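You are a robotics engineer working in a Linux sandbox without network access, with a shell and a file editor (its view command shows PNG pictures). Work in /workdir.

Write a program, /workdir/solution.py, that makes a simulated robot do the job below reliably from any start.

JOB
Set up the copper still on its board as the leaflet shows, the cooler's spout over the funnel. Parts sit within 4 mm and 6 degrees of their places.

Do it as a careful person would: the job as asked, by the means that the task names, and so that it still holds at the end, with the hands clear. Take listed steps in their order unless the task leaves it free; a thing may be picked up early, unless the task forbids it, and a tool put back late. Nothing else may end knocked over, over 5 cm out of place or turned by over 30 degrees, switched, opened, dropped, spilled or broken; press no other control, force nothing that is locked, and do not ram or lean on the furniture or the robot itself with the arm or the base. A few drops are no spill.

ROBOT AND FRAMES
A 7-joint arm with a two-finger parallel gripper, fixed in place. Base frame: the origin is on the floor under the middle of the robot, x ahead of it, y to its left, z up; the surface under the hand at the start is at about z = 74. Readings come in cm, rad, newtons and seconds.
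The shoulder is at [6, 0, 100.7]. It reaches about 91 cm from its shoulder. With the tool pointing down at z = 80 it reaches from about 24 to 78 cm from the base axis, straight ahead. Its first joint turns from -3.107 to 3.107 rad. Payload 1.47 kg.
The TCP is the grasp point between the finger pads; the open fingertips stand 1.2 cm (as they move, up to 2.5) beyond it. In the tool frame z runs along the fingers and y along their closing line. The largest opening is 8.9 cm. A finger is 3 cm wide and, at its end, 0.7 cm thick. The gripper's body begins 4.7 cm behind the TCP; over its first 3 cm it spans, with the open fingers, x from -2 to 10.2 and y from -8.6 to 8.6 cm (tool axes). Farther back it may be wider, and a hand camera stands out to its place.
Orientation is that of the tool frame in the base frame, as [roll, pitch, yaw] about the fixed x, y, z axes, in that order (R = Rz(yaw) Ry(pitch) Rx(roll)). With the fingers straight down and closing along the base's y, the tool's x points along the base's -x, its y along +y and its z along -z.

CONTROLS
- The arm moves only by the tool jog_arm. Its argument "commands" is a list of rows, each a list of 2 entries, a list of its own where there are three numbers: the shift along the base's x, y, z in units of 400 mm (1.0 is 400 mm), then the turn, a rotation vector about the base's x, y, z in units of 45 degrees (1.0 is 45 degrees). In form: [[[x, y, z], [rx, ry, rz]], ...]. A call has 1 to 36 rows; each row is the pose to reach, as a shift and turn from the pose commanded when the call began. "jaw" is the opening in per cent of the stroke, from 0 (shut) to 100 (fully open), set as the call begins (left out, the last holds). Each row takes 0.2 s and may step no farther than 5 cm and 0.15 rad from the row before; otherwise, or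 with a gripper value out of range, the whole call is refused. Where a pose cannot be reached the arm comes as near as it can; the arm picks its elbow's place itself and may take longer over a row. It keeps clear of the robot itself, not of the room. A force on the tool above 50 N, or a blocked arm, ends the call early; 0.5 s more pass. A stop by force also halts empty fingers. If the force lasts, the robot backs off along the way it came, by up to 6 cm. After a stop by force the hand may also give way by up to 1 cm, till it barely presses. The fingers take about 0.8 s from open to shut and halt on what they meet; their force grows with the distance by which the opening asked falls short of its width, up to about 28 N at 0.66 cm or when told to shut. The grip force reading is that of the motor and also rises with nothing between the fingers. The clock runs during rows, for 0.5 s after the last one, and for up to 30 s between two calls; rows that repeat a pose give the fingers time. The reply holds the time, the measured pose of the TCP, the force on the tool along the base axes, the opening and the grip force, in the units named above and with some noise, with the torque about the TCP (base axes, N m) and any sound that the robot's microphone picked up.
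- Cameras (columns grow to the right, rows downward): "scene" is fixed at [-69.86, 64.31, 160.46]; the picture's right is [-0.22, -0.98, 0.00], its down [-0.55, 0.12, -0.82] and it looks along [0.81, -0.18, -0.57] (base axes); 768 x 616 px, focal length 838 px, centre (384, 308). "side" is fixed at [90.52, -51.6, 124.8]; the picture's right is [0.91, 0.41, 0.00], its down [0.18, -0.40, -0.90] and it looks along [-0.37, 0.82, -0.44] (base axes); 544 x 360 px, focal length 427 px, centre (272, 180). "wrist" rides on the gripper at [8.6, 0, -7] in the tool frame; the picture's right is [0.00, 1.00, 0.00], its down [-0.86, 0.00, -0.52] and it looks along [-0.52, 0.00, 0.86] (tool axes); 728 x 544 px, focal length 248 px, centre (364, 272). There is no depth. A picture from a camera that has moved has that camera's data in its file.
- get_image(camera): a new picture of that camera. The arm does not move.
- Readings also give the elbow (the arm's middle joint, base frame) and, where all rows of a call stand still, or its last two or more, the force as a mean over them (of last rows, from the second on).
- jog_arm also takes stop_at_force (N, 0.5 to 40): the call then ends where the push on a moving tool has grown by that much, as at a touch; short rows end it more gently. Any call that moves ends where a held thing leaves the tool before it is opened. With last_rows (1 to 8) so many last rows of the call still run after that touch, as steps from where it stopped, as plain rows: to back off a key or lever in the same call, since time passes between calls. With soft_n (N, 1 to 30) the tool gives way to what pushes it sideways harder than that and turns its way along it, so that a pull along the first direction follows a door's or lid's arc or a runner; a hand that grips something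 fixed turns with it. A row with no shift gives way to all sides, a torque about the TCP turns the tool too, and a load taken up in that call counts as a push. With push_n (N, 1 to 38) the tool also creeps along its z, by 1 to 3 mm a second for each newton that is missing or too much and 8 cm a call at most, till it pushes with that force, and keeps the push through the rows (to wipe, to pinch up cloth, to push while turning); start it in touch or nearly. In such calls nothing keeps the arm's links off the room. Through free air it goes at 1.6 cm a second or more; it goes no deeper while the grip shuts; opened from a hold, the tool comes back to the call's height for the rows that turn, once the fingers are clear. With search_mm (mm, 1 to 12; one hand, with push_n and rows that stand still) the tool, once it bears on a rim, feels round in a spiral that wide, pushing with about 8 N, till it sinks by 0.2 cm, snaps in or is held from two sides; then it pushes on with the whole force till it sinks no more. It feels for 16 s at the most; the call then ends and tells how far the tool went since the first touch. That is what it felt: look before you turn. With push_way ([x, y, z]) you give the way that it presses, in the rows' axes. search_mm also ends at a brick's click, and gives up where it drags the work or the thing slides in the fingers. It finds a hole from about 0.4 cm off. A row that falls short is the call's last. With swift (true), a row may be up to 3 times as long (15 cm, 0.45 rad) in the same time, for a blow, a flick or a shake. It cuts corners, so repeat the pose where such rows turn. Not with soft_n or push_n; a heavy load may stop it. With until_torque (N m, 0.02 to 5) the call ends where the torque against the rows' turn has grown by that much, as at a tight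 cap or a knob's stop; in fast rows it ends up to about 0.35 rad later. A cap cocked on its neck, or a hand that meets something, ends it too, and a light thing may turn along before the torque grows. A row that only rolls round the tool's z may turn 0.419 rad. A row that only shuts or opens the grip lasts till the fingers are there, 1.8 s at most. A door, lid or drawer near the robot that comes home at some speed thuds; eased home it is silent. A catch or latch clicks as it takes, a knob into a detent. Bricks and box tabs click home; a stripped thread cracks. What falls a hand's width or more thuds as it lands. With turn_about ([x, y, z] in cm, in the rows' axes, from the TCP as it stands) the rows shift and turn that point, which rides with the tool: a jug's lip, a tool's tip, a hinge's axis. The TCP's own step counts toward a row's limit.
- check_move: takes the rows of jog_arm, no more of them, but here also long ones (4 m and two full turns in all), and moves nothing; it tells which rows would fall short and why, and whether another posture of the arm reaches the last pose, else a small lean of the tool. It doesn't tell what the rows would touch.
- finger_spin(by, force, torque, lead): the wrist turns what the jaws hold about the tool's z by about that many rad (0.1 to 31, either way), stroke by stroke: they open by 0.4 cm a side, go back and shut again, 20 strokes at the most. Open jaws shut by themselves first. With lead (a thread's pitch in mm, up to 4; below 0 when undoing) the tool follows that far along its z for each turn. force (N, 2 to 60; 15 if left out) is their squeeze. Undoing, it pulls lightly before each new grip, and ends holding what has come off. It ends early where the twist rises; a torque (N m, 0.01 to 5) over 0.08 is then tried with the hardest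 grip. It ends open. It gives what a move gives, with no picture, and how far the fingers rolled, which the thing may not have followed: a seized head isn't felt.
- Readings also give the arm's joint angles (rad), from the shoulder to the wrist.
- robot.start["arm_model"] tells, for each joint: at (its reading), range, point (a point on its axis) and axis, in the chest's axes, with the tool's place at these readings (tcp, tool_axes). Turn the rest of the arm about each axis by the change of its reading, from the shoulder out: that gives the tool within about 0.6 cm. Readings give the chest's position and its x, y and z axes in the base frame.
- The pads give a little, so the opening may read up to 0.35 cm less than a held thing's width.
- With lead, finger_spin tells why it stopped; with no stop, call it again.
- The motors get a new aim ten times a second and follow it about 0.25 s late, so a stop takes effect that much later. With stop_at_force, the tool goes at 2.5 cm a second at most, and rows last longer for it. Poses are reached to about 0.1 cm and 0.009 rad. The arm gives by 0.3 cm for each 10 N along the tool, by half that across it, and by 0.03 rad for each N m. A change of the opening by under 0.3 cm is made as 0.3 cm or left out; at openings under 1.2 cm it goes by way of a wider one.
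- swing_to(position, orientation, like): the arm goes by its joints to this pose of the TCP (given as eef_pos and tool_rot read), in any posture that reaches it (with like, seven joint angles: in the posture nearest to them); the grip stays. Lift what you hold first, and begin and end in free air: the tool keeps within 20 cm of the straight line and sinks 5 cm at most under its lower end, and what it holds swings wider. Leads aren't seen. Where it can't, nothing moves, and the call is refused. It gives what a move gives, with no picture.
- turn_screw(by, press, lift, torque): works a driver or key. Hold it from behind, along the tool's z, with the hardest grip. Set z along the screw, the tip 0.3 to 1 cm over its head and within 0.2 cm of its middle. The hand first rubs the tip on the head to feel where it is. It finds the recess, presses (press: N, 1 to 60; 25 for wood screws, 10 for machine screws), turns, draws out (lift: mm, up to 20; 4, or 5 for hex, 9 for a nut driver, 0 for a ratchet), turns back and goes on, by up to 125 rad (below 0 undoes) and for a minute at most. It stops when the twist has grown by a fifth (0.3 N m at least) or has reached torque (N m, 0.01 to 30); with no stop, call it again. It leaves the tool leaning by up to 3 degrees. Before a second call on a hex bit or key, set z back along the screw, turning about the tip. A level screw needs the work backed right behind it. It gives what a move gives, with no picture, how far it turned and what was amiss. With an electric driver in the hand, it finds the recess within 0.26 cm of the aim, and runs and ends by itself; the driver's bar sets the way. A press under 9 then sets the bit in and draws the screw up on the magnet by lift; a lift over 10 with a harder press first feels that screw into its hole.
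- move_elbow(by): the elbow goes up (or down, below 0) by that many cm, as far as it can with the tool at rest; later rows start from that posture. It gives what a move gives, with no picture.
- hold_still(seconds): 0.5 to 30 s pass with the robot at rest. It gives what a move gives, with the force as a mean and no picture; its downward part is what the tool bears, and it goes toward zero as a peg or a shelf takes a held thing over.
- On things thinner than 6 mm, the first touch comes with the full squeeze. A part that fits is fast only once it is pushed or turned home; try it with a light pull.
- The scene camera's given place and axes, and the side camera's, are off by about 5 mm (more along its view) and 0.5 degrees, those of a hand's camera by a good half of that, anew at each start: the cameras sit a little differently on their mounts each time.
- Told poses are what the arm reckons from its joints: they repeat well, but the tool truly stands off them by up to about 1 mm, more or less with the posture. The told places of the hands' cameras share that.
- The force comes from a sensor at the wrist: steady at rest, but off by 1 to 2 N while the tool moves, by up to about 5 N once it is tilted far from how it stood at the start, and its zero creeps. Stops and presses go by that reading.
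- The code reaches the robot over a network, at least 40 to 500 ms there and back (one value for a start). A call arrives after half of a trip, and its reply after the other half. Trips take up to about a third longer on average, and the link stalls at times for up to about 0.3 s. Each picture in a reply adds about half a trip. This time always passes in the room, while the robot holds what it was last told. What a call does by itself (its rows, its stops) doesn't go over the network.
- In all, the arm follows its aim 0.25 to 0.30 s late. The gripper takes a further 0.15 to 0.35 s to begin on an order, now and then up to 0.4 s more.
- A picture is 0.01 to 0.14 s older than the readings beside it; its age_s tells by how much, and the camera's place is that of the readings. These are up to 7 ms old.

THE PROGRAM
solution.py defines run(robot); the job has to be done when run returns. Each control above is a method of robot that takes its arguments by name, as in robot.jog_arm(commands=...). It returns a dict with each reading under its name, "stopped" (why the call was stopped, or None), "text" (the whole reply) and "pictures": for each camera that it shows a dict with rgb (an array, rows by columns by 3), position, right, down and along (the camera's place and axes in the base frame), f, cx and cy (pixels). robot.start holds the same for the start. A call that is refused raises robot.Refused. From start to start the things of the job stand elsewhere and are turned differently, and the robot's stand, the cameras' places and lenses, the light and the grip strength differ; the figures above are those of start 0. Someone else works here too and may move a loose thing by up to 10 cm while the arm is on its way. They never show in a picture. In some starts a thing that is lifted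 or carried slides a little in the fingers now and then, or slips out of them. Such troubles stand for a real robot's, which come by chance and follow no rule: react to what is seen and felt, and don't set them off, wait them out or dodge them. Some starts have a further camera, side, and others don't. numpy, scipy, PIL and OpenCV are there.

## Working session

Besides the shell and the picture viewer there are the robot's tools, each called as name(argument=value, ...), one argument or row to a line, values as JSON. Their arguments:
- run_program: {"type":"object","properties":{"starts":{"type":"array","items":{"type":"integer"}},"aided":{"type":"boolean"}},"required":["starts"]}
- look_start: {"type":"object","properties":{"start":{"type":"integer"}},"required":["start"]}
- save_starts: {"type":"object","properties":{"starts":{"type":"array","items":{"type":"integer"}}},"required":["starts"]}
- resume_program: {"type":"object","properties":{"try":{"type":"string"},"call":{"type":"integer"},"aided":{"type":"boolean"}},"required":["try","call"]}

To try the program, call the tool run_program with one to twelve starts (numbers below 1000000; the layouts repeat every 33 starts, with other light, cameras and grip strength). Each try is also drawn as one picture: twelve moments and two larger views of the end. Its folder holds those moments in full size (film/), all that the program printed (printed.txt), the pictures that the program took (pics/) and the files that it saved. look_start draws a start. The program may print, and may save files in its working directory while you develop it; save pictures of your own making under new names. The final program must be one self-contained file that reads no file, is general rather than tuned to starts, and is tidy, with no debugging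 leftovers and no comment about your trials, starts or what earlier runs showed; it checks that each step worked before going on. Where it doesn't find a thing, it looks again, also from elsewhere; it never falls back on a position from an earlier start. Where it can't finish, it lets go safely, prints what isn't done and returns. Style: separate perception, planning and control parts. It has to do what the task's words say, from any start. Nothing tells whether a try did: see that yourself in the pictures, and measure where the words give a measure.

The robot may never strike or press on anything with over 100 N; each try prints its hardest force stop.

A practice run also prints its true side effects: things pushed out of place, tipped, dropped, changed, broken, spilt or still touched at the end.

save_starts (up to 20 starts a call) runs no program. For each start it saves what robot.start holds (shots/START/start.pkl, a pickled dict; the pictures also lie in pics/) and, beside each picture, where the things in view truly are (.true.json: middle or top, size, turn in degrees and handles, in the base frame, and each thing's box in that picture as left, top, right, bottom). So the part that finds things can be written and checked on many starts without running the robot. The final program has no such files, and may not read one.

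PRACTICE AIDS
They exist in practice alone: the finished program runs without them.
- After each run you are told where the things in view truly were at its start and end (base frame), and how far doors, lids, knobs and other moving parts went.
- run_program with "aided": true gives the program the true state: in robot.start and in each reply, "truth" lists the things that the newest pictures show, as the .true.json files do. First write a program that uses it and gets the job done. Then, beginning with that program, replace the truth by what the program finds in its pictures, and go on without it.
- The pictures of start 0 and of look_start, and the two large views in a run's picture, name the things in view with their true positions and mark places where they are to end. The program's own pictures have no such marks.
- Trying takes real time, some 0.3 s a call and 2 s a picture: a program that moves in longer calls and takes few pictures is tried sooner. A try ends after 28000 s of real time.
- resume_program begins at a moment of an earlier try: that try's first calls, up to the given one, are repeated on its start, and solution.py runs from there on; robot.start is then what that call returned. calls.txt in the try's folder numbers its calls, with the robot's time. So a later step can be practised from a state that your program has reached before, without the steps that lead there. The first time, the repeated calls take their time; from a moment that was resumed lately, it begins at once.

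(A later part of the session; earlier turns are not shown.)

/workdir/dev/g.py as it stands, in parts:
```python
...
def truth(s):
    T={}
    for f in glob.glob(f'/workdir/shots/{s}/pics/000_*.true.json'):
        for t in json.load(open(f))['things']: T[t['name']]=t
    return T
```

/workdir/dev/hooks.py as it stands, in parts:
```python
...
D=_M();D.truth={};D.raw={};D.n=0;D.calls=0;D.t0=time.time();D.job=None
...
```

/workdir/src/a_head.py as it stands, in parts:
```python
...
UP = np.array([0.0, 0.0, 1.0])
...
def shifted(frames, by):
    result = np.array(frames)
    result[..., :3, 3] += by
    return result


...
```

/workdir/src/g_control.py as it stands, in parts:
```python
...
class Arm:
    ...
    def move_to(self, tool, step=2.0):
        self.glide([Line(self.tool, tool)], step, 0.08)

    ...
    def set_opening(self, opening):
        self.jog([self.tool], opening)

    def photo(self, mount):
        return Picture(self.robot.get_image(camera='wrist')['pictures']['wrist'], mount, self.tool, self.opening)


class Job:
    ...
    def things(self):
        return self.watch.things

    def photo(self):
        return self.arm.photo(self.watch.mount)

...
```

```bash
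cd /workdir; cat src/f_plan.py src/g_control.py
```

```text
# ======================================================================================
# Planning
# ======================================================================================

TILTS = np.radians([0, 10, -10, 20, -20, 30, -30, 38, 45, -45, 52, 60, -60, 68])
STAND_OFF = 7.0
LIFT = 3.0
HOVER = 2.0
ROUTE_MARGIN = 2.5
LEAST_GAP = 0.28


def gaps(things, points, horizon=3.0):
    """For each point, the distance to the bench or the nearest thing, up to `horizon`."""
    flat = points.reshape(-1, 3)
    nearest = np.minimum(flat[:, 2] - BENCH, horizon)
    low, high = flat.min(0) - horizon, flat.max(0) + horizon
    for name, frame in things.items():
        shape = SHAPES[name]
        middle = apply(frame, shape.middle)
        if np.linalg.norm(middle - np.clip(middle, low, high)) < shape.size:
            near = np.flatnonzero(((flat - middle) ** 2).sum(1) < (shape.size + horizon) ** 2)
            nearest[near] = np.minimum(nearest[near], shape.distance(apply(inverse(frame), flat[near])))
    return nearest.reshape(points.shape[:-1])


def finger_gap(things, tools, opening):
    return gaps(things, apply_each(tools, finger_points(opening, links=False)), 1.2).min(-1)


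def robot_gap(things, tools, joints, opening, load=None):
    """For each pose, how far the hand, the arm and the load (points in the tool frame) are from everything."""
    points = finger_points(opening) if load is None else np.vstack([finger_points(opening), load])
    spheres, radii = arm_spheres(joints)
    return np.min([gaps(things, apply_each(tools, points)).min(1),
                   gaps(things, apply_each(tools, BODY_POINTS), 3.4).min(1) - 0.3,
                   (gaps(things, spheres, 11.0) - radii).min(1)], axis=0)


def without(things, *names):
    return {name: frame for name, frame in things.items() if name not in names}


def backed_off(tools, by):
    return shifted(tools, -by * tools[..., :3, 2])


def separation(a, b):
    """The distance and the angle between two poses."""
    return np.linalg.norm(a[:3, 3] - b[:3, 3]), np.linalg.norm(vector_of(b[:3, :3] @ a[:3, :3].T))


class Line:
    """A straight move of the tool."""

    def __init__(self, start, end):
        self.start, self.end = start, end

    def at(self, share):
        turn = vector_of(self.end[:3, :3] @ self.start[:3, :3].T)
        return pose(self.start[:3, 3] * (1 - share) + self.end[:3, 3] * share, rot_of(turn * share) @ self.start[:3, :3])

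    def count(self, step, turn):
        """How many steps of at most this length and this turn the move takes."""
        marks = [self.at(share) for share in np.linspace(0, 1, 7)]
        parts = np.array([separation(a, b) for a, b in zip(marks, marks[1:])])
        return max(1, int(np.ceil(6 * (parts / [step, turn]).max())))

    def sampled(self, step=2.0, turn=0.12):
        return np.array([self.at(share) for share in np.linspace(0, 1, self.count(step, turn) + 1)])


class Sweep(Line):
    """A move that goes round the shoulder and keeps an upright load upright."""

    def __init__(self, start, end):
        super().__init__(start, end)
        self.first, self.last = to_polar(start), to_polar(end)

    def at(self, share):
        return from_polar(self.first * (1 - share) + self.last * share)


def plan_line(things, start, end, joints, opening, least=LEAST_GAP / 2):
    """The joint angles at the end of a straight move, or None if the move is not free."""
    tools = Line(start, end).sampled(1.2)
    track = joints_along(tools, joints)
    if track is None or robot_gap(things, tools, track, opening).min() < least:
        return None
    return track[-1]


def route_options(start, end, lowest):
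    """Ways from one pose to another, the shortest first: up, across and down."""
    first, last = to_polar(start), to_polar(end)
    options = []
    for height in np.arange(max(min(first[2], last[2]), lowest), 126, 3.0):
        for reach in (95, 76, 66, 56, 46):
            if reach < 95 and reach > max(first[1], last[1]):
                continue
            vias = [np.r_[p[0], np.clip(p[1], 30 if reach < 95 else 0, reach), max(p[2], height), p[3:]] for p in (first, last)]
            marks = [start, from_polar(vias[0]), from_polar(vias[1]), end]
            length = sum(separation(a, b)[0] for a, b in zip(marks, marks[1:]))
            options.append((length + 0.2 * height, marks))
    for _, marks in sorted(options, key=lambda option: option[0]):
        yield [Sweep(a, b) for a, b in zip(marks, marks[1:]) if max(separation(a, b)) > 0.01]


def plan_route(things, start, end, joints, opening, load=None, lowest=0.0):
    """Free sweeps between two poses and the joint angles after them, or None."""
    ends = np.array([start, end])
    hand = np.vstack([finger_points(opening), BODY_POINTS] + ([] if load is None else [load]))
    end_gaps = robot_gap(things, ends, np.array([joints, usual_joints(ends[1:])[0][0]]), opening, load)
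    if max(separation(start, end)) <= 0.01:
        return [], joints
    for legs in route_options(start, end, lowest):
        tools = np.vstack([leg.sampled() for leg in legs])
        away = np.linalg.norm(tools[:, None, :2, 3] - ends[:, :2, 3], axis=2)
        needed = np.minimum((end_gaps - 0.4 * np.abs(end_gaps) + 0.25 * away).min(1), ROUTE_MARGIN)
        if (gaps(things, apply_each(tools, hand)).min(1) < needed).any():
            continue
        track = joints_along(tools, joints)
        if track is not None and (robot_gap(things, tools, track, opening, load) >= needed).all():
            return legs, track[-1]
    return None


def open_width(grip, spare):
    return min(grip.width + 2 * spare, FULL_OPENING)


def attitudes(grip):
    """The tool's possible orientations on a part, each with a cost, the best first."""
    found = []
    for tilt in TILTS:
        for roll in grip.rolls:
            for flip in (0, np.pi) if grip.fold < SPINS or grip.pinch else (0,):
                rotation = rot_of(np.multiply(grip.roll_axis, roll)) @ rot_y(-tilt) @ DOWN @ rot_z(flip)
                camera_low = max(0.0, -rotation[2, 0])
                found.append((abs(tilt) * (2.2 if grip.pinch else 1.2) + camera_low + 1.5 * abs(roll - grip.rolls[0]), rotation))
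    return sorted(found, key=lambda attitude: attitude[0])


def grasps_at(step, rotation):
    """The tool poses on a part that have this orientation, with a cost for a poor hold, the best first."""
    grip, tip = step.grip, fingertip(step.grip.width)
    band = np.linspace(*grip.band, 16)
    spots = grid([0] if grip.pinch or grip.spins == 1 else steps(1.0, 0.5), np.arange(0.1, 2.3, 0.15))
    grasps = poses(band.mean(0) - np.c_[spots[:, 0], 0 * spots[:, 0], tip - spots[:, 1]] @ rotation.T, rotation)
    sinks = np.arange(0, 2.01, 0.1)
    local = ((band - sinks[:, None, None] * UP)[None] - grasps[:, None, None, :3, 3]) @ rotation
    borne = (np.abs(local[..., 0]) < PAD_HALF_WIDTH - 0.1) & (local[..., 2] < tip - 0.1) & (local[..., 2] > tip - 3.0)
    length = borne[:, 0].mean(1) * np.linalg.norm(band[-1] - band[0])
    depth = borne.any(2).mean(1)
    cost = 1.5 * np.maximum(0, 1 - length / 1.2) + 1.5 * (1 - depth) + 0.15 * np.abs(spots[:, 0]) + 0.02 * spots[:, 1]
    free = length > 0.3
    fingers = finger_points(grip.width)
    hand = np.vstack([fingers + np.sign(fingers) * [0, 0.6 if grip.pinch else 0.2, 0],
                      finger_points(open_width(grip, 0.9)), BODY_POINTS])
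    free &= SHAPES[step.part].distance(apply_each(grasps, hand)).min(1) > 0.13
    order = [index for index in np.argsort(cost) if free[index]]
    return grasps[order], cost[order]


def posture_costs(things, tools, rise, opening):
    """For each tool pose: how awkward it is to get there, to rise and to back off; infinite where it cannot."""
    marks = np.vstack([tools, backed_off(tools, STAND_OFF), shifted(tools, rise * UP)])
    joints, reached = usual_joints(marks)
    cost = (0.12 * np.abs(joints[:, 6]) + 0.25 * np.abs(joints[:, 4]) + 0.6 * np.maximum(0, np.abs(joints[:, 6]) - 2.0)
            + 2.0 * np.maximum(0, 0.85 - joints[:, 3]) + 2.0 * np.maximum(0, joints[:, 3] - 2.9))
    reached &= np.abs([to_polar(tool)[3] for tool in marks]) < 2.9
    spheres, radii = arm_spheres(joints)
    gap = np.minimum(gaps(things, apply_each(marks, BODY_POINTS)).min(1) - 0.3, (gaps(things, spheres, 10.0) - radii).min(1))
    gap = np.minimum(gap, gaps(things, apply_each(marks, finger_points(opening)[-60:])).min(1) + 1.0)
    cost += 0.5 * np.maximum(0, 2.0 - gap)
    return np.where(reached & (gap > 0.3), cost, np.inf).reshape(3, -1).max(0)


def crowding_costs(things, tools, grip):
    """A cost for fingers that come close to other things; infinite where they would touch."""
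    gap = np.minimum(finger_gap(things, tools, grip.width), finger_gap(things, tools, open_width(grip, 0.5)))
    room = finger_gap(things, tools, open_width(grip, 0.9))
    return np.where(gap > LEAST_GAP, 0.25 * (2.4 - gap - room) + 2.0 * np.maximum(0, 0.45 - gap), np.inf)


@dataclass
class Transfer:
    """How a part is moved: the tool's poses where it is taken and where it is let go."""
    pick: np.ndarray
    place: np.ndarray
    grasp: np.ndarray
    opening: float = 0.0
    route: list = None

    @property
    def goal(self):
        return self.place @ inverse(self.grasp)

    def regrasp(self, grasp):
        self.place, self.grasp = self.goal @ grasp, grasp


def transfer_options(step, things, seat, rise):
    """Pairs of a way to take the part and a way to set it down at `seat`, the best first."""
    grip, others = step.grip, without(things, step.part)
    turns = poses(np.zeros((grip.spins, 3)), [rot_z(a) for a in 2 * np.pi * np.arange(grip.spins) / grip.spins])
    index = np.arange(grip.spins)
    matching = np.where((index[:, None] - index) * grip.fold % SPINS == 0, 0, np.inf)
    options = []
    for base_cost, rotation in attitudes(grip):
        while options and options[0][0] < base_cost + 1.0:
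            yield options.pop(0)[1]
        grasps, hold_costs = grasps_at(step, rotation)
        if not len(grasps):
            continue
        sides = []
        for frame, height in ((things[step.part], LIFT), (seat, rise)):
            tools = frame @ turns @ grasps[:, None]
            costs = np.tile(posture_costs(others, tools[0], height, grip.width), (len(grasps), 1))
            usable = np.isfinite(costs[0])
            if not usable.any():
                break
            costs[:, usable] += crowding_costs(others, tools[:, usable], grip)
            sides.append((tools, costs))
        else:
            (picks, pick_costs), (places, place_costs) = sides
            total = base_cost + hold_costs[:, None, None] + pick_costs[:, :, None] + place_costs[:, None] + matching
            for _ in range(6):
                g, i, j = np.unravel_index(np.argmin(total), total.shape)
                if np.isfinite(total[g, i, j]):
                    options.append((total[g, i, j], Transfer(picks[g, i], places[g, j], turns[i] @ grasps[g])))
                    total[:, i] += 0.3
                    total[:, :, j] += 0.3
                    total[:, i, j] = np.inf
            options.sort(key=lambda option: option[0])
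    yield from (option[1] for option in options)


def load_points(part, grasp):
    return apply(inverse(grasp), SHAPES[part].skin(1.3)[0])


def widest_opening(things, tool, grip):
    """As wide an opening as the things around the fingers leave room for."""
    tools = np.array([backed_off(tool, by) for by in (0, 1.5, 3)])
    widths = [open_width(grip, spare) for spare in ((0.45,) if grip.deeper else (1.2, 0.9, 0.7, 0.5))]
    room = [min(finger_gap(things, tools, width).min(), 0.6) for width in widths]
    return next(width for width, gap in zip(widths, room) if gap >= max(room) - 0.1)


def plan_transfer(step, things, seat, rise, tool, joints, tries=40):
    """The best transfer of which every move is free, or None."""
    others = without(things, step.part)
    for transfer, _ in zip(transfer_options(step, things, seat, rise), range(tries)):
        transfer.opening = widest_opening(others, transfer.pick, step.grip)
        ready, lifted = backed_off(transfer.pick, STAND_OFF), shifted(transfer.pick, LIFT * UP)
        hover, width = shifted(transfer.place, rise * UP), step.grip.width
        way = plan_route(things, tool, ready, joints, transfer.opening, lowest=BENCH + 17)
        if way is None:
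            continue
        transfer.route, at = way
        at = plan_line(others, ready, transfer.pick, at, transfer.opening)
        at = at if at is None else plan_line(others, transfer.pick, lifted, at, width)
        way = at if at is None else plan_route(others, lifted, hover, at, width, load_points(step.part, transfer.grasp))
        at = way if way is None else plan_line(others, hover, transfer.place, way[1], width)
        at = at if at is None else plan_line(others, transfer.place, backed_off(transfer.place, STAND_OFF), at, open_width(step.grip, 0.5))
        if at is not None:
            return transfer
    return None


def seat_of(step, things):
    """Where a part has to go, given where the things under it truly are."""
    board = things['board']
    seat = board @ pose(step.place)
    if step.part == 'pipe':
        head, foot = apply(things['helmet'], [0, 0, 7.4]), apply(things['coil'], [0, 0, 11.6])
        return pose(np.r_[(head + foot)[:2] / 2, seat[2, 3]], rot_z(heading(foot - head)))
    if step.base != 'board':
        socket = apply(things[step.base], np.subtract(step.place, STEP_OF[step.base].place))
        off = (socket - seat[:3, 3])[:2]
        seat[:2, 3] += unit(off) * max(0.0, np.linalg.norm(off) - step.play)
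    return seat


# ======================================================================================
# Control
# ======================================================================================

TOUCH = 4.0
ROWS_PER_CALL = 36


class Setback(Exception):
    """A move did not do what it was meant to do."""


class Arm:
    """The robot's controls, in poses and cm."""

    def __init__(self, robot):
        self.robot, self.reading = robot, robot.start

    @property
    def tool(self):
        return pose(self.reading['eef_pos'], Rotation.from_euler('xyz', self.reading['tool_rot']).as_matrix())

    @property
    def joints(self):
        return np.array(self.reading['joint angles'])

    @property
    def opening(self):
        return self.reading['opening']

    def jog(self, tools, opening=None, **options):
        """Passes through the poses, one to a row; returns why it stopped early, if it did."""
        if opening is not None:
            options['jaw'] = float(np.clip(100 * opening / FULL_OPENING, 0, 100))
        for first in range(0, len(tools), ROWS_PER_CALL):
            now = self.tool
            rows = [[((tool[:3, 3] - now[:3, 3]) / 40).tolist(), (vector_of(tool[:3, :3] @ now[:3, :3].T) / (np.pi / 4)).tolist()]
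                    for tool in tools[first:first + ROWS_PER_CALL]]
            self.reading = self.robot.jog_arm(commands=rows, **options)
            if self.reading['stopped']:
                return self.reading['stopped']
        return None

    def glide(self, legs, step=4.4, turn=0.13, opening=None):
        """Runs along the legs, slowing down at the ends of each."""
        calls = [[]]
        for leg in legs:
            count = leg.count(step, turn) + 2
            speeds = np.minimum(1, 0.35 * np.minimum(np.arange(count) + 1, count - np.arange(count)))
            if calls[-1] and len(calls[-1]) + count > ROWS_PER_CALL:
                calls.append([])
            calls[-1] += [leg.at(share) for share in np.cumsum(speeds) / speeds.sum()]
        for tools in calls:
            stopped = self.jog(tools or [self.tool], opening)
            if stopped or (tools and separation(self.tool, tools[-1])[0] > 1.0):
                raise Setback(f'the arm did not get through ({stopped})')

    def move_to(self, tool, step=2.0):
        self.glide([Line(self.tool, tool)], step, 0.08)

    def feel_along(self, marks, force=TOUCH):
        """Goes through (pose, step) marks until it touches something; tells why it stopped on the way."""
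        starts = [self.tool] + [tool for tool, _ in marks]
        tools = [row for start, (end, step) in zip(starts, marks) for row in Line(start, end).sampled(step, 0.03)[1:]]
        return self.jog(tools, stop_at_force=force)

    def swing_to(self, tool):
        """Goes to a pose in free air with the elbow up and the wrist untwisted."""
        angles = Rotation.from_matrix(tool[:3, :3]).as_euler('xyz')
        self.reading = self.robot.swing_to(position=tool[:3, 3].tolist(), orientation=angles.tolist(),
                                           like=usual_joints(tool[None])[0][0].tolist())

    def set_opening(self, opening):
        self.jog([self.tool], opening)

    def photo(self, mount):
        return Picture(self.robot.get_image(camera='wrist')['pictures']['wrist'], mount, self.tool, self.opening)


class Job:
    """Builds the still, step by step."""

    def __init__(self, robot):
        self.arm = Arm(robot)
        self.watch = Watch(self.arm.tool, robot.start['pictures']['wrist'])

    @property
    def things(self):
        return self.watch.things

    def photo(self):
        return self.arm.photo(self.watch.mount)

    def travel(self, goal, things, load=None, lowest=0.0):
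        way = plan_route(things, self.arm.tool, goal, self.arm.joints, self.arm.opening, load, lowest)
        if way is None:
            raise Setback('there is no free way')
        self.arm.glide(way[0], *(() if load is None else (3.2, 0.11)))

    def survey(self):
        arm = self.arm
        arm.move_to(shifted(arm.tool, UP * max(0, 107 - arm.tool[2, 3])), 4.0)
        bearing = to_polar(arm.tool)[0]
        arm.swing_to(from_polar([bearing, 48, 107, 0, 0, -0.5]))
        middle = self.watch.board_bearing()
        side = 1 if bearing < middle else -1
        pictures = []
        for offset, distance in ((-0.65, 54), (0, 54), (0.65, 54), (0.5, 36), (-0.5, 36)):
            arm.glide([Sweep(arm.tool, from_polar([middle + side * offset, distance, 104, 0, 0, -0.42]))])
            pictures.append(self.photo())
        self.watch.find_all(pictures)
        for twist in (1.9, -1.9):
            self.travel(from_polar([middle, 48, 95, twist, 0, 0]), self.things)
            pictures.append(self.photo())
        self.watch.things = calibrate(self.things, pictures, self.watch.mount)

    def take(self, step, seat, rise):
        """Takes a part so that it can be set down at `seat`; returns the transfer."""
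        arm, part, grip = self.arm, step.part, step.grip
        transfer = plan_transfer(step, self.things, seat, rise, arm.tool, arm.joints)
        if transfer is None:
            raise Setback(f'the {part} cannot be reached')
        arm.glide(transfer.route, opening=transfer.opening)
        sighting = self.watch.follow(part, [self.photo()])
        if sighting.support < 0.35:
            raise Setback(f'the {part} has moved')
        self.things[part] = sighting.frame
        pick = sighting.frame @ transfer.grasp
        arm.feel_along([(backed_off(pick, 4.5), 0.5), (backed_off(pick, 0.6), 0.5), (backed_off(pick, -grip.deeper), 0.2)])
        if (arm.tool[:3, 3] - pick[:3, 3]) @ pick[:3, 2] < -0.3:
            arm.move_to(backed_off(pick, STAND_OFF))
            raise Setback(f'something is in the way of the {part}')
        if grip.deeper:
            arm.move_to(shifted(arm.tool, 0.08 * UP))
        transfer.regrasp(inverse(sighting.frame) @ arm.tool)
        arm.set_opening(0)
        if abs(arm.opening - grip.width + 0.1) > 0.6:
            arm.set_opening(transfer.opening)
            arm.move_to(backed_off(pick, STAND_OFF))
            raise Setback(f'the fingers missed the {part}')
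        arm.move_to(shifted(arm.tool, LIFT * UP), 1.0)
        return transfer

    def line_up(self, step, transfer, rise):
        """Looks at the held part and its seat until it hangs right over it."""
        arm = self.arm
        for _ in range(3):
            picture = self.photo()
            sighting = self.watch.in_hand(step, picture, transfer.grasp)
            spin = inverse(seat_of(step, self.things))[:3, :3] @ transfer.goal[:3, :3]
            if sighting.support > 0.3:
                self.things[step.part] = sighting.frame
                transfer.grasp = inverse(sighting.frame) @ picture.tool
            for base in ('helmet', 'coil') if step.part == 'pipe' else (step.base,):
                self.watch.settle(base, picture)
            transfer.place = seat_of(step, self.things) @ pose(rotation=spin) @ transfer.grasp
            hover = shifted(transfer.place, rise * UP)
            distance, angle = separation(arm.tool, hover)
            if distance < 0.6 and angle < 0.06:
                break
            arm.move_to(hover)

    def install(self, step):
        arm, part, rise = self.arm, step.part, step.entry + HOVER
        transfer = self.take(step, seat_of(step, self.things), rise)
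        others = without(self.things, part)
        self.travel(shifted(transfer.place, rise * UP), others, load_points(part, transfer.grasp))
        self.line_up(step, transfer, rise)
        place = transfer.place
        arm.feel_along([(shifted(place, (rise - 0.8) * UP), 0.4), (shifted(place, (step.entry + 0.3) * UP), 0.4),
                        (shifted(place, 0.4 * UP), 0.15 + 0.03 * step.entry), (shifted(place, -0.8 * UP), 0.12)], 3.0)
        self.things[part] = arm.tool @ inverse(transfer.grasp)
        self.note('touch', part, arm.tool[:3, 3] - place[:3, 3])
        arm.set_opening(widest_opening(others, arm.tool, step.grip))
        arm.move_to(backed_off(arm.tool, STAND_OFF), 1.6)
        picture = self.photo()
        self.things[part] = pose(self.things[part][:3, 3], transfer.goal[:3, :3])
        self.things[part] = self.watch.follow(part, [picture], 0.4).frame
        self.note('placed', part, apply(inverse(self.things['board']), self.things[part][:3, 3]) - step.place)

    def run(self):
        self.survey()
        for step in STEPS:
            for _ in range(3):
                try:
                    self.install(step)
                    break
                except Setback as setback:
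                    print(setback)
                    self.recover(step)


def run(robot):
    Job(robot).run()
```

```bash
cd /workdir; cat build.sh dev/hooks.py dev/truthhooks.py dev/tr.py dev/tplan.py dev/show.py dev/ov.py
```

```text
#!/bin/bash
# usage: build.sh [extra dev files...]
cd /workdir; cat src/[a-z]_*.py "$@" > solution.py; python3 -m py_compile solution.py && rm -rf __pycache__


# ---- dev hooks ----
import sys,os,pickle,time
sys.path.insert(0,'/workdir/dev')
import tr as _tr
np.set_printoptions(suppress=True,linewidth=200,precision=2)
class _M: pass
_m=_M();_m.rot_z,_m.rot_y,_m.pose=rot_z,rot_y,pose
D=_M();D.truth={};D.raw={};D.n=0;D.calls=0;D.t0=time.time();D.job=None
def _truth(L):
    if L:
        D.truth.update(_tr.frames(_m,L));D.raw.update({_tr.NAMES.get(t['name'],t['name']):t for t in L})
def _err(name,frame):
    if name not in D.raw: return ''
    t=D.raw[name];c=apply(frame,[2.3*(name=='bucket'),0,t['size'][2]/2])
    return 'err %s lean %.1f/%s'%(c-t['centre'],np.degrees(lean_of(frame)),t['tilt'])+(' dyaw %.1f'%np.degrees(wrap(yaw_of(frame)-np.radians(t['yaw']),np.pi/2 if name=='stand' else 2*np.pi)) if has_yaw(name) else '')
class _Robot:
    def __init__(s,r): s.r=r;s.start=r.start;s.Refused=r.Refused;_truth(r.start.get('truth'));pickle.dump(r.start,open('start.pkl','wb'))
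    def __getattr__(s,k):
        f=getattr(s.r,k)
        def g(**kw):
            D.calls+=1
            o=f(**kw);_truth(o.get('truth'))
            if k=='get_image':
                a=D.job.arm;p=dict(o['pictures'][kw['camera']]);p.update(nominal=D.job.watch.mount.nominal,tcp=a.tool[:3,3],R=a.tool[:3,:3],q=a.joints,opening=a.opening,truth=o.get('truth'),things=dict(D.job.things),mount=D.job.watch.mount.error.copy(),call=D.calls)
                p['rgb']=cv2.imencode('.png',p['rgb'])[1]
                pickle.dump(p,open('p%03d.pkl'%D.n,'wb'));print(' [pic %d call %d %ds]'%(D.n,D.calls,time.time()-D.t0));D.n+=1
            elif o['stopped'] or 'jaw' in kw or 'stop_at_force' in kw or 'heard' in o['text'] or 'sound' in o['text']:
                print('  call',D.calls,k,{a:round(b,1) for a,b in kw.items() if a in('jaw','stop_at_force')},'->',np.array(o['eef_pos']),'F',np.array(o['force']),'open',o['opening'],o['grasp_force'],(o['stopped'] or '')[:60],*[l for l in o['text'].split('\n') if 'sound' in l or 'heard' in l])
            return o
        return g
def _wrapfit(name):
    f=getattr(Watch,name)
    def g(s,what,*a,**k):
        n=getattr(what,'part',what);before=s.things.get(n);r=f(s,what,*a,**k)
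        if name=='in_hand': before=s.things[n]
        print('  %s %s sup %.2f n %d moved %s %.1fdeg doubt %s'%(name,n,r.support,r.count,r.frame[:3,3]-before[:3,3],np.degrees(separation(r.frame,before)[1]),r.doubt[:3]),_err(n,r.frame));return r
    setattr(Watch,name,g)
for _n in('follow','in_hand','settle'): _wrapfit(_n)
_pt=plan_transfer
def plan_transfer(step,*a,**k):
    t=time.time();r=_pt(step,*a,**k)
    print('== %s call %d'%(step.part,D.calls),*(() if r is None else('tilt %.0f'%np.degrees(np.arccos(-r.grasp[2,2])),to_polar(r.pick),to_polar(r.place),'low %.2f'%apply(r.grasp,finger_points(step.grip.width))[:,2].min())),'%.1fs'%(time.time()-t));return r
def run(robot):
    D.job=Job(_Robot(robot));D.job.run()
Watch.board_bearing=lambda s:heading(D.truth['board'][:3,3]-SHOULDER)
def _fa(s,pictures):
    s.things=dict(D.truth);s.things['cradle']=s.things['pipe'].copy()
Watch.find_all=_fa
def _note(s,what,part,*a):
    x=()
    if what=='placed' and part in D.truth: x=('TRUE',apply(inverse(D.truth['board']),D.truth[part][:3,3]),D.raw[part]['tilt'],D.raw[part]['foot_top_z'])
    print('  NOTE',what,part,*a,*x)
Job.note=_note
def _rec(s,step):
    s.photo();raise SystemExit
Job.recover=_rec
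_cal=calibrate
def calibrate(t,p,m):
    r=_cal(t,p,m);print('mount',m.error[:3],np.degrees(m.error[3:]))
    for n in r: print('  ',n,_err(n,r[n]))
    return r
"truth -> frames"
import numpy as np
NAMES={'still board':'board','spirit burner':'burner','wick holder':'wick','iron stand':'stand','clay heat dish':'dish','still pot':'pot','herb column':'column','lavender basket':'basket','onion helmet':'helmet','collecting flask':'flask','enamel funnel':'funnel','cooler pedestal':'pedestal','cooler bucket':'bucket','cooling coil':'coil','swan neck pipe':'pipe','dial thermometer':'thermometer'}
def frames(m,L):
    F={}
    for t in L:
        if t['name'] not in NAMES: continue
        n=NAMES[t['name']];c=np.array(t['centre'],float);R=m.rot_z(np.radians(t['yaw']));h=t['size'][2]/2
        if t['tilt']>20: R=R@m.rot_y(np.radians(t['tilt']))
        F[n]=m.pose(c-R@[2.3*(n=='bucket'),0,h],R)
    return F
import sys,time;sys.path.insert(0,'/workdir/dev')
from ov import *
from tr import frames
np.set_printoptions(suppress=True,linewidth=200,precision=2)
m=loadsrc('a_head','b_shapes','c_hand','d_see','f_plan')
for s in map(int,sys.argv[1:]):
    F=frames(m,truth(s).values());F['cradle']=F['pipe'].copy()
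    for n in F:
        if m.lean_of(F[n])>0.1: F[n]=m.pose([*F[n][:2,3],74])
    b=F['board'];az=m.heading(b[:3,3]-m.SHOULDER);tool=m.from_polar([az,48,106,0,0,-.5]);q=m.usual_joints(tool[None])[0][0]
    out=[];T0=time.time()
    for st in m.STEPS:
        if st.part not in F: out.append(st.part+':absent');continue
        seat=b@m.pose(st.place);t=time.time()
        tr=m.plan_transfer(st,F,seat,st.entry+m.HOVER,tool,q)
        F[st.part]=seat
        if tr is None: out.append(st.part+':FAIL');continue
        tool=m.backed_off(tr.place,7);q=m.usual_joints(tool[None])[0][0]
        th=np.degrees(np.arccos(-tr.grasp[2,2]))*(1 if tr.grasp[2,0]>-1e-6 else -1)
        if len(sys.argv)==2: print(st.part,round(th),m.to_polar(tr.pick),m.to_polar(tr.place),'low',m.apply(tr.grasp,m.finger_points(st.grip.width))[:,2].min().round(2),tr.opening,round(time.time()-t,1))
        if th: out.append('%s:%d'%(st.part[:4],round(th)))
    print(s,round(time.time()-T0),' '.join(out),flush=True)
"usage: show.py RUN pic[:name[:half]] ...  (name -> zoom + overlay of believed pose)"
import sys;sys.path.insert(0,'/workdir/dev')
from ov import *
import tr
m=loadsrc('a_head','b_shapes','c_hand','d_see','e_find')
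def load(run,k):
    run=run if '/' in run else glob.glob(f'/workdir/runs/{run}*')[0]
    p=pickle.load(open(f'{run}/p{k:03d}.pkl','rb'));p['rgb']=cv2.imdecode(p['rgb'],1);return p
def picture(p,err=None):
    mt=m.Mount(p['nominal'] if 'nominal' in p else m.inverse(m.pose(p['tcp'],p['R']))@m.camera_pose(p));mt.error=p['mount'] if err is None else err
    return m.Picture(p,mt,m.pose(p['tcp'],p['R']) if p['rgb'].shape[0]==544 else None,p['opening'])
def zoom(P,name,fr,half=None,N=420,others=()):
    sh=m.SHAPES[name];c=m.apply(fr,sh.middle);uv=P.project(c[None])[0]
    h=(half or sh.size*1.15)*P.focal/((c-P.eye)@P.frame[:3,2]);s=N/2/h
    A=np.array([[s,0,N/2-s*uv[0]],[0,s,N/2-s*uv[1]]])
    im=gamma(cv2.warpAffine(P.rgb,A,(N,N),flags=cv2.INTER_CUBIC),.7).copy()
    pts,nr=m.visible_edges(P,sh,fr,others);off,st=m.match_edges(P,pts,nr,2)
    for (u,v),o,t in zip(P.project(pts)@A[:,:2].T+A[:,2],off,st): cv2.circle(im,(int(u*16),int(v*16)),17,(0,255,0) if t>.3 and abs(o)<1 else (255,0,255),-1,cv2.LINE_AA,4)
    return im
if __name__=='__main__':
    ims=[]
    for a in sys.argv[2:]:
        a=a.split(':');p=load(sys.argv[1],int(a[0]));P=picture(p)
        if len(a)==1: im=np.zeros((420,420,3),np.uint8);im[:314]=gamma(cv2.resize(P.rgb,(420,314),interpolation=cv2.INTER_AREA),.8)
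        else:
            n=a[1].rstrip('!')
            if a[1].endswith('!'): fr=m.shifted(tr.frames(m,p['truth'])[n],[0,0,0])
            else:
                try: fr=load(sys.argv[1],int(a[0])+1)['things'][n]
                except FileNotFoundError: fr=p['things'][n]
            im=zoom(P,n,fr,float(a[2]) if len(a)>2 else None)
        cv2.putText(im,':'.join(a),(4,412),0,.5,(255,255,0));ims.append(im)
    sheet(ims,min(4,len(ims)))
import sys;sys.path.insert(0,'/workdir/dev')
from g import *
from crops import virt,gamma
import cv2
def loadsrc(*names):
    ns={'__name__':'main'}
    import types
    m=types.ModuleType('main');sys.modules['main']=m
    for n in names: exec(compile(open(f'/workdir/src/{n}.py').read(),n,'exec'),m.__dict__)
    return m
def overlay(m,p,shape,frame,half=None,N=480,c=None):
    c=m.apply(frame,shape.middle) if c is None else c
    q=virt(p,c,half or shape.size*1.05,N);im=gamma(q['rgb'],0.7).copy()
    P,_=shape.outline(m.apply(m.inverse(frame),p['position']),shape.size/22)
    for u,v in proj(q,m.apply(frame,P)): cv2.circle(im,(int(u*16),int(v*16)),14,(0,255,0),-1,cv2.LINE_AA,4)
    return im
def sheet(ims,cols,path='/tmp/a.png'):
    ims=list(ims)
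    while len(ims)%cols: ims.append(ims[0]*0)
    Image.fromarray(np.vstack([np.hstack(ims[i:i+cols]) for i in range(0,len(ims),cols)])).save(path)
```

run_program(
  starts=[5],
  aided=true,
)

```text
start 5: the program ran to its end; ended at 147 s after 64 calls; force stops 0; side effects: none; picture: runs/010_start5/film.png
truly, at the start (base frame, cm): still board middle [56.5, -14.0, 75.1], turned -90.0 degrees; spirit burner middle [42.4, 0.5, 76.1], turned 107.0 degrees; wick holder middle [62.2, 21.6, 75.7], turned -101.0 degrees; iron stand middle [77.1, 3.6, 77.9], turned 104.0 degrees; clay heat dish middle [49.3, 32.2, 75.0], turned -85.0 degrees; still pot middle [38.6, 11.4, 78.2], turned -3.0 degrees; herb column middle [38.6, -9.5, 76.9], turned -87.0 degrees; lavender basket middle [41.7, -18.9, 77.0], turned -179.0 degrees; onion helmet middle [43.1, -27.7, 77.7], turned 176.0 degrees; collecting flask middle [33.4, -24.9, 76.8], turned 85.0 degrees; enamel funnel middle [29.3, 1.2, 75.9], turned 97.0 degrees; cooler pedestal middle [65.7, -41.9, 78.6], turned -68.0 degrees; cooler bucket middle [45.6, -44.3, 78.3], turned -97.0 degrees; cooling coil middle [31.0, -35.7, 79.8], turned -109.0 degrees; swan neck pipe middle [47.2, -56.0, 80.1], turned 180.0 degrees; dial thermometer middle [33.1, -17.8, 75.7], turned -96.0 degrees
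truly, at the end (base frame, cm): still board middle [56.5, -14.0, 75.1], turned -90.0 degrees; spirit burner middle [56.6, -1.5, 77.7], turned 150.0 degrees; wick holder middle [56.7, -1.5, 80.1], turned -120.0 degrees; iron stand middle [56.6, -1.5, 79.5], turned 90.0 degrees; clay heat dish middle [56.6, -1.4, 83.8], turned -119.0 degrees; still pot middle [33.1, 19.2, 78.2], turned -2.0 degrees; herb column middle [38.6, -9.5, 76.9], turned -87.0 degrees; lavender basket middle [41.7, -18.9, 77.0], turned -179.0 degrees; onion helmet middle [43.1, -27.7, 77.7], turned 176.0 degrees; collecting flask middle [33.4, -24.9, 76.8], turned 85.0 degrees; enamel funnel middle [29.3, 1.2, 75.9], turned 97.0 degrees; cooler pedestal middle [65.7, -41.9, 78.6], turned -68.0 degrees; cooler bucket middle [45.6, -44.3, 78.3], turned -97.0 degrees; cooling coil middle [31.0, -35.7, 79.8], turned -109.0 degrees; swan neck pipe middle [47.2, -56.0, 80.1], turned 180.0 degrees; dial thermometer middle [33.1, -17.8, 75.7], turned -96.0 degrees
en 1.81 28.2 
 [pic 14 call 45 138s]
  in_hand stand sup 0.86 n 861 moved [0.01 0.11 0.  ] 0.3deg doubt [0.01 0.01 0.01] err [-0.04  0.02  0.04] lean 0.2/0 dyaw -0.5
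  settle board sup 0.84 n 405 moved [ 0.05 -0.02  0.  ] 0.0deg doubt [0.01 0.01 0.01] err [ 0.02 -0.03  0.01] lean 0.0/0 dyaw 0.1
  call 46 jog_arm {'stop_at_force': 3.0} -> [55.36  3.   83.61] F [-0.2 -0.1 -2.6] open 1.81 28.0 stopped in row 32: the force on the tool changed by as much 
  NOTE touch stand [0.04 0.04 0.  ]
  call 47 jog_arm {'jaw': 48.4} -> [55.36  3.   83.62] F [0.  0.1 0.1] open 4.25 0.1 
 [pic 15 call 49 156s]
  follow stand sup 0.87 n 735 moved [ 0.  0. -0.] 0.1deg doubt [0.01 0.01 0.01] err [-0.04 -0.01  0.03] lean 0.0/0 dyaw 0.2
  NOTE placed stand [-0.01  0.05  0.02] TRUE [-12.5   0.1   1.6] 0 [75.6, 83.4]
== dish call 49 tilt 27 [ 0.56 58.5  77.52  0.84  0.47 -0.  ] [-0.11 55.45 86.33  0.9   0.47  0.  ] low 0.72 1.5s
  call 50 jog_arm {'jaw': 23.1} -> [58.75 30.41 83.73] F [ 0.2 -0.3  0.7] open 2.04 0.0 
 [pic 16 call 51 164s]
  follow dish sup 0.95 n 344 moved [-0.01  0.05  0.01] 0.0deg doubt [0.02 0.01 0.01] err [-0.03 -0.05  0.01] lean 0.0/0
  call 52 jog_arm {'stop_at_force': 4.0} -> [55.41 31.02 77.07] F [ 0.2 -0.5  0.3] open 2.04 0.1 
  call 54 jog_arm {'jaw': 0.0} -> [55.4  31.05 77.16] F [0.1 0.2 0.2] open 1.07 27.3 
 [pic 17 call 57 179s]
  in_hand dish sup 0.91 n 352 moved [-0.07 -0.07 -0.17] 2.1deg doubt [0.17 0.04 0.04] err [-0.   -0.03  0.04] lean 2.3/2
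  settle stand sup 0.84 n 445 moved [-0.04 -0.   -0.  ] 0.0deg doubt [0.01 0.01 0.01] err [-0.08 -0.01  0.03] lean 0.0/0 dyaw 0.2
  call 58 jog_arm {'stop_at_force': 3.0} -> [61.14 -5.93 85.92] F [-0.2 -0.5  0.6] open 1.04 28.0 stopped in row 15: the force on the tool changed by as much 
  NOTE touch dish [ 0.04 -0.02  0.01]
  call 59 jog_arm {'jaw': 23.1} -> [61.07 -5.86 85.9 ] F [-0.1 -0.4  0.3] open 2.07 0.2 
 [pic 18 call 61 189s]
  follow dish sup 0.93 n 334 moved [ 0.02  0.02 -0.03] 0.0deg doubt [0.02 0.01 0.01] err [-0.03 -0.08  0.04] lean 0.0/0
  NOTE placed dish [-0.04  0.07  0.03] TRUE [-12.6   0.1   8.8] 0 [82.8, 84.8]
== pot call 61 tilt 0 [ 0.34 34.47 83.3  -0.13  0.    0.  ] [-0.03 50.52 93.12  0.03 -0.   -0.  ] low 7.20 0.4s
  call 62 jog_arm {'jaw': 93.5} -> [38.56 11.47 90.34] F [-0.2  0.   0.1] open 8.32 0.1 
 [pic 19 call 63 194s]
  follow pot sup 0.15 n 248 moved [-1.28 -0.72 -0.  ] 0.0deg doubt [0.07 0.03 0.02] err [ 4.14 -8.48 -0.  ] lean 0.0/0
the pot has moved
 [pic 20 call 64 195s]
```

```bash
cd /workdir; python3 - <<'E'
s=open('dev/truthhooks.py').read()
s=s.replace("""    s.photo();raise SystemExit
""","""    s.arm.set_opening(max(s.arm.opening,step.grip.width+1));s.arm.move_to(shifted(s.arm.tool,6*UP))
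    s.photo();s.things[step.part]=D.truth[step.part].copy()
""")
open('dev/truthhooks.py','w').write(s)
E
./build.sh dev/hooks.py dev/truthhooks.py
```

```text
(no output)
```

run_program(
  starts=[5],
  aided=true,
)

```text
start 5: the program ran to its end; ended at 428 s after 184 calls; force stops 0; side effects: none; picture: runs/011_start5/film.png
truly, at the start (base frame, cm): still board middle [56.5, -14.0, 75.1], turned -90.0 degrees; spirit burner middle [42.4, 0.5, 76.1], turned 107.0 degrees; wick holder middle [62.2, 21.6, 75.7], turned -101.0 degrees; iron stand middle [77.1, 3.6, 77.9], turned 104.0 degrees; clay heat dish middle [49.3, 32.2, 75.0], turned -85.0 degrees; still pot middle [38.6, 11.4, 78.2], turned -3.0 degrees; herb column middle [38.6, -9.5, 76.9], turned -87.0 degrees; lavender basket middle [41.7, -18.9, 77.0], turned -179.0 degrees; onion helmet middle [43.1, -27.7, 77.7], turned 176.0 degrees; collecting flask middle [33.4, -24.9, 76.8], turned 85.0 degrees; enamel funnel middle [29.3, 1.2, 75.9], turned 97.0 degrees; cooler pedestal middle [65.7, -41.9, 78.6], turned -68.0 degrees; cooler bucket middle [45.6, -44.3, 78.3], turned -97.0 degrees; cooling coil middle [31.0, -35.7, 79.8], turned -109.0 degrees; swan neck pipe middle [47.2, -56.0, 80.1], turned 180.0 degrees; dial thermometer middle [33.1, -17.8, 75.7], turned -96.0 degrees
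truly, at the end (base frame, cm): still board middle [56.5, -14.0, 75.1], turned -90.0 degrees; spirit burner middle [56.6, -1.5, 77.7], turned 150.0 degrees; wick holder middle [56.7, -1.5, 80.1], turned -120.0 degrees; iron stand middle [56.5, -1.5, 79.5], turned 90.0 degrees; clay heat dish middle [56.5, -1.4, 83.8], turned -118.0 degrees; still pot middle [56.5, -1.5, 88.0], turned -15.0 degrees; herb column middle [56.5, -1.5, 93.9], turned -75.0 degrees; lavender basket middle [56.3, -1.5, 95.6], turned -149.0 degrees; onion helmet middle [56.5, -1.6, 99.3], turned -149.0 degrees; collecting flask middle [56.4, -29.6, 78.4], turned 90.0 degrees; enamel funnel middle [56.4, -29.7, 81.6], turned 59.0 degrees; cooler pedestal middle [56.5, -21.0, 80.2], turned -60.0 degrees; cooler bucket middle [56.7, -23.3, 88.5], turned -84.0 degrees; cooling coil middle [56.6, -21.1, 91.1], turned -90.0 degrees; swan neck pipe middle [56.5, -11.4, 101.4], turned -89.0 degrees; dial thermometer middle [56.5, -1.7, 106.5], turned -121.0 degrees
 ] lean 0.0/0 dyaw 0.1
  call 165 jog_arm {'stop_at_force': 4.0} -> [ 47.83 -55.99  84.9 ] F [0.3 0.  0.1] open 3.63 0.0 
  call 166 jog_arm {'jaw': 0.0} -> [ 47.84 -55.99  84.92] F [ 0.4 -0.4  0.2] open 1.18 27.9 
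 [pic 48 call 169 509s]
  in_hand pipe sup 0.62 n 110 moved [-0.02 -0.01  0.27] 0.5deg doubt [0.19 0.02 0.15] err [-0.04  0.12  0.21] lean 0.6/0 dyaw -0.0
  settle helmet sup 0.00 n 8 moved [ 0. -0. -0.] 0.0deg doubt [0.04 0.04 0.01] err [ 0.   -0.03  0.02] lean 0.0/0
  settle coil sup 0.09 n 47 moved [ 0.  0. -0.] 0.0deg doubt [0.04 0.04 0.01] err [-0.02 -0.01  0.02] lean 0.0/0
  call 170 jog_arm {'stop_at_force': 3.0} -> [ 56.56 -10.74 106.2 ] F [ 0.2  0.1 -0.1] open 1.18 27.9 stopped in row 18: the force on the tool changed by as much 
  NOTE touch pipe [0.03 0.01 0.11]
  call 171 jog_arm {'jaw': 40.5} -> [ 56.57 -10.75 106.2 ] F [ 0.3 -0.7  0.1] open 3.59 0.0 
 [pic 49 call 173 526s]
  follow pipe sup 0.71 n 258 moved [-0.04 -0.27 -0.01] 0.3deg doubt [0.01 0.04 0.02] err [-0.08 -0.23  0.27] lean 0.0/0 dyaw -0.5
  NOTE placed pipe [0.27 0.02 0.1 ] TRUE [-2.7   0.1  21.75] 0 [95.7, 107.0]
== thermometer call 173 tilt 0 [-0.58 32.35 77.76 -0.04  0.    0.  ] [ -0.04  50.46 108.72  -1.01   0.     0.  ] low 1.35 0.6s
  call 174 jog_arm {'jaw': 63.1} -> [ 32.95 -17.78  84.82] F [ 0.3 -0.4  0. ] open 5.59 0.0 
 [pic 50 call 175 531s]
  follow thermometer sup 0.79 n 117 moved [0.08 0.03 0.  ] 0.0deg doubt [0.01 0.01 0.02] err [-0.02  0.    0.  ] lean 0.0/0
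  call 176 jog_arm {'stop_at_force': 4.0} -> [ 33.13 -17.8   77.78] F [-0.3 -0.3  2.6] open 5.59 0.1 
  call 177 jog_arm {'jaw': 0.0} -> [ 33.32 -17.77  78.08] F [1.8 3.3 8. ] open 3.26 27.8 
 [pic 51 call 180 548s]
  in_hand thermometer sup 0.72 n 88 moved [-0.07  0.13 -0.28] 1.1deg doubt [0.08 0.02 0.07] err [ 0.05  0.07 -0.01] lean 1.2/4
  settle pipe sup 0.73 n 169 moved [ 0.12  0.02 -0.  ] 0.1deg doubt [0.01 0.02 0.01] err [ 0.04 -0.21  0.27] lean 0.0/0 dyaw -0.4
  call 181 jog_arm {'stop_at_force': 3.0} -> [ 56.62  -1.76 108.89] F [0.2 0.5 0.4] open 3.26 27.5 stopped in row 20: the force on the tool changed by as much 
  NOTE touch thermometer [ 0.02  0.09 -0.14]
  call 182 jog_arm {'jaw': 63.1} -> [ 56.62  -1.75 108.89] F [ 0.2 -0.2  0. ] open 5.62 0.0 
 [pic 52 call 184 572s]
  follow thermometer sup 0.80 n 114 moved [-0.05 -0.06  0.  ] 0.0deg doubt [0.01 0.02 0.02] err [-0.   -0.01  0.03] lean 0.0/0
  NOTE placed thermometer [ 0.2  -0.01 -0.13] TRUE [-12.3    0.    30.75] 0 [104.8, 108.3]
```

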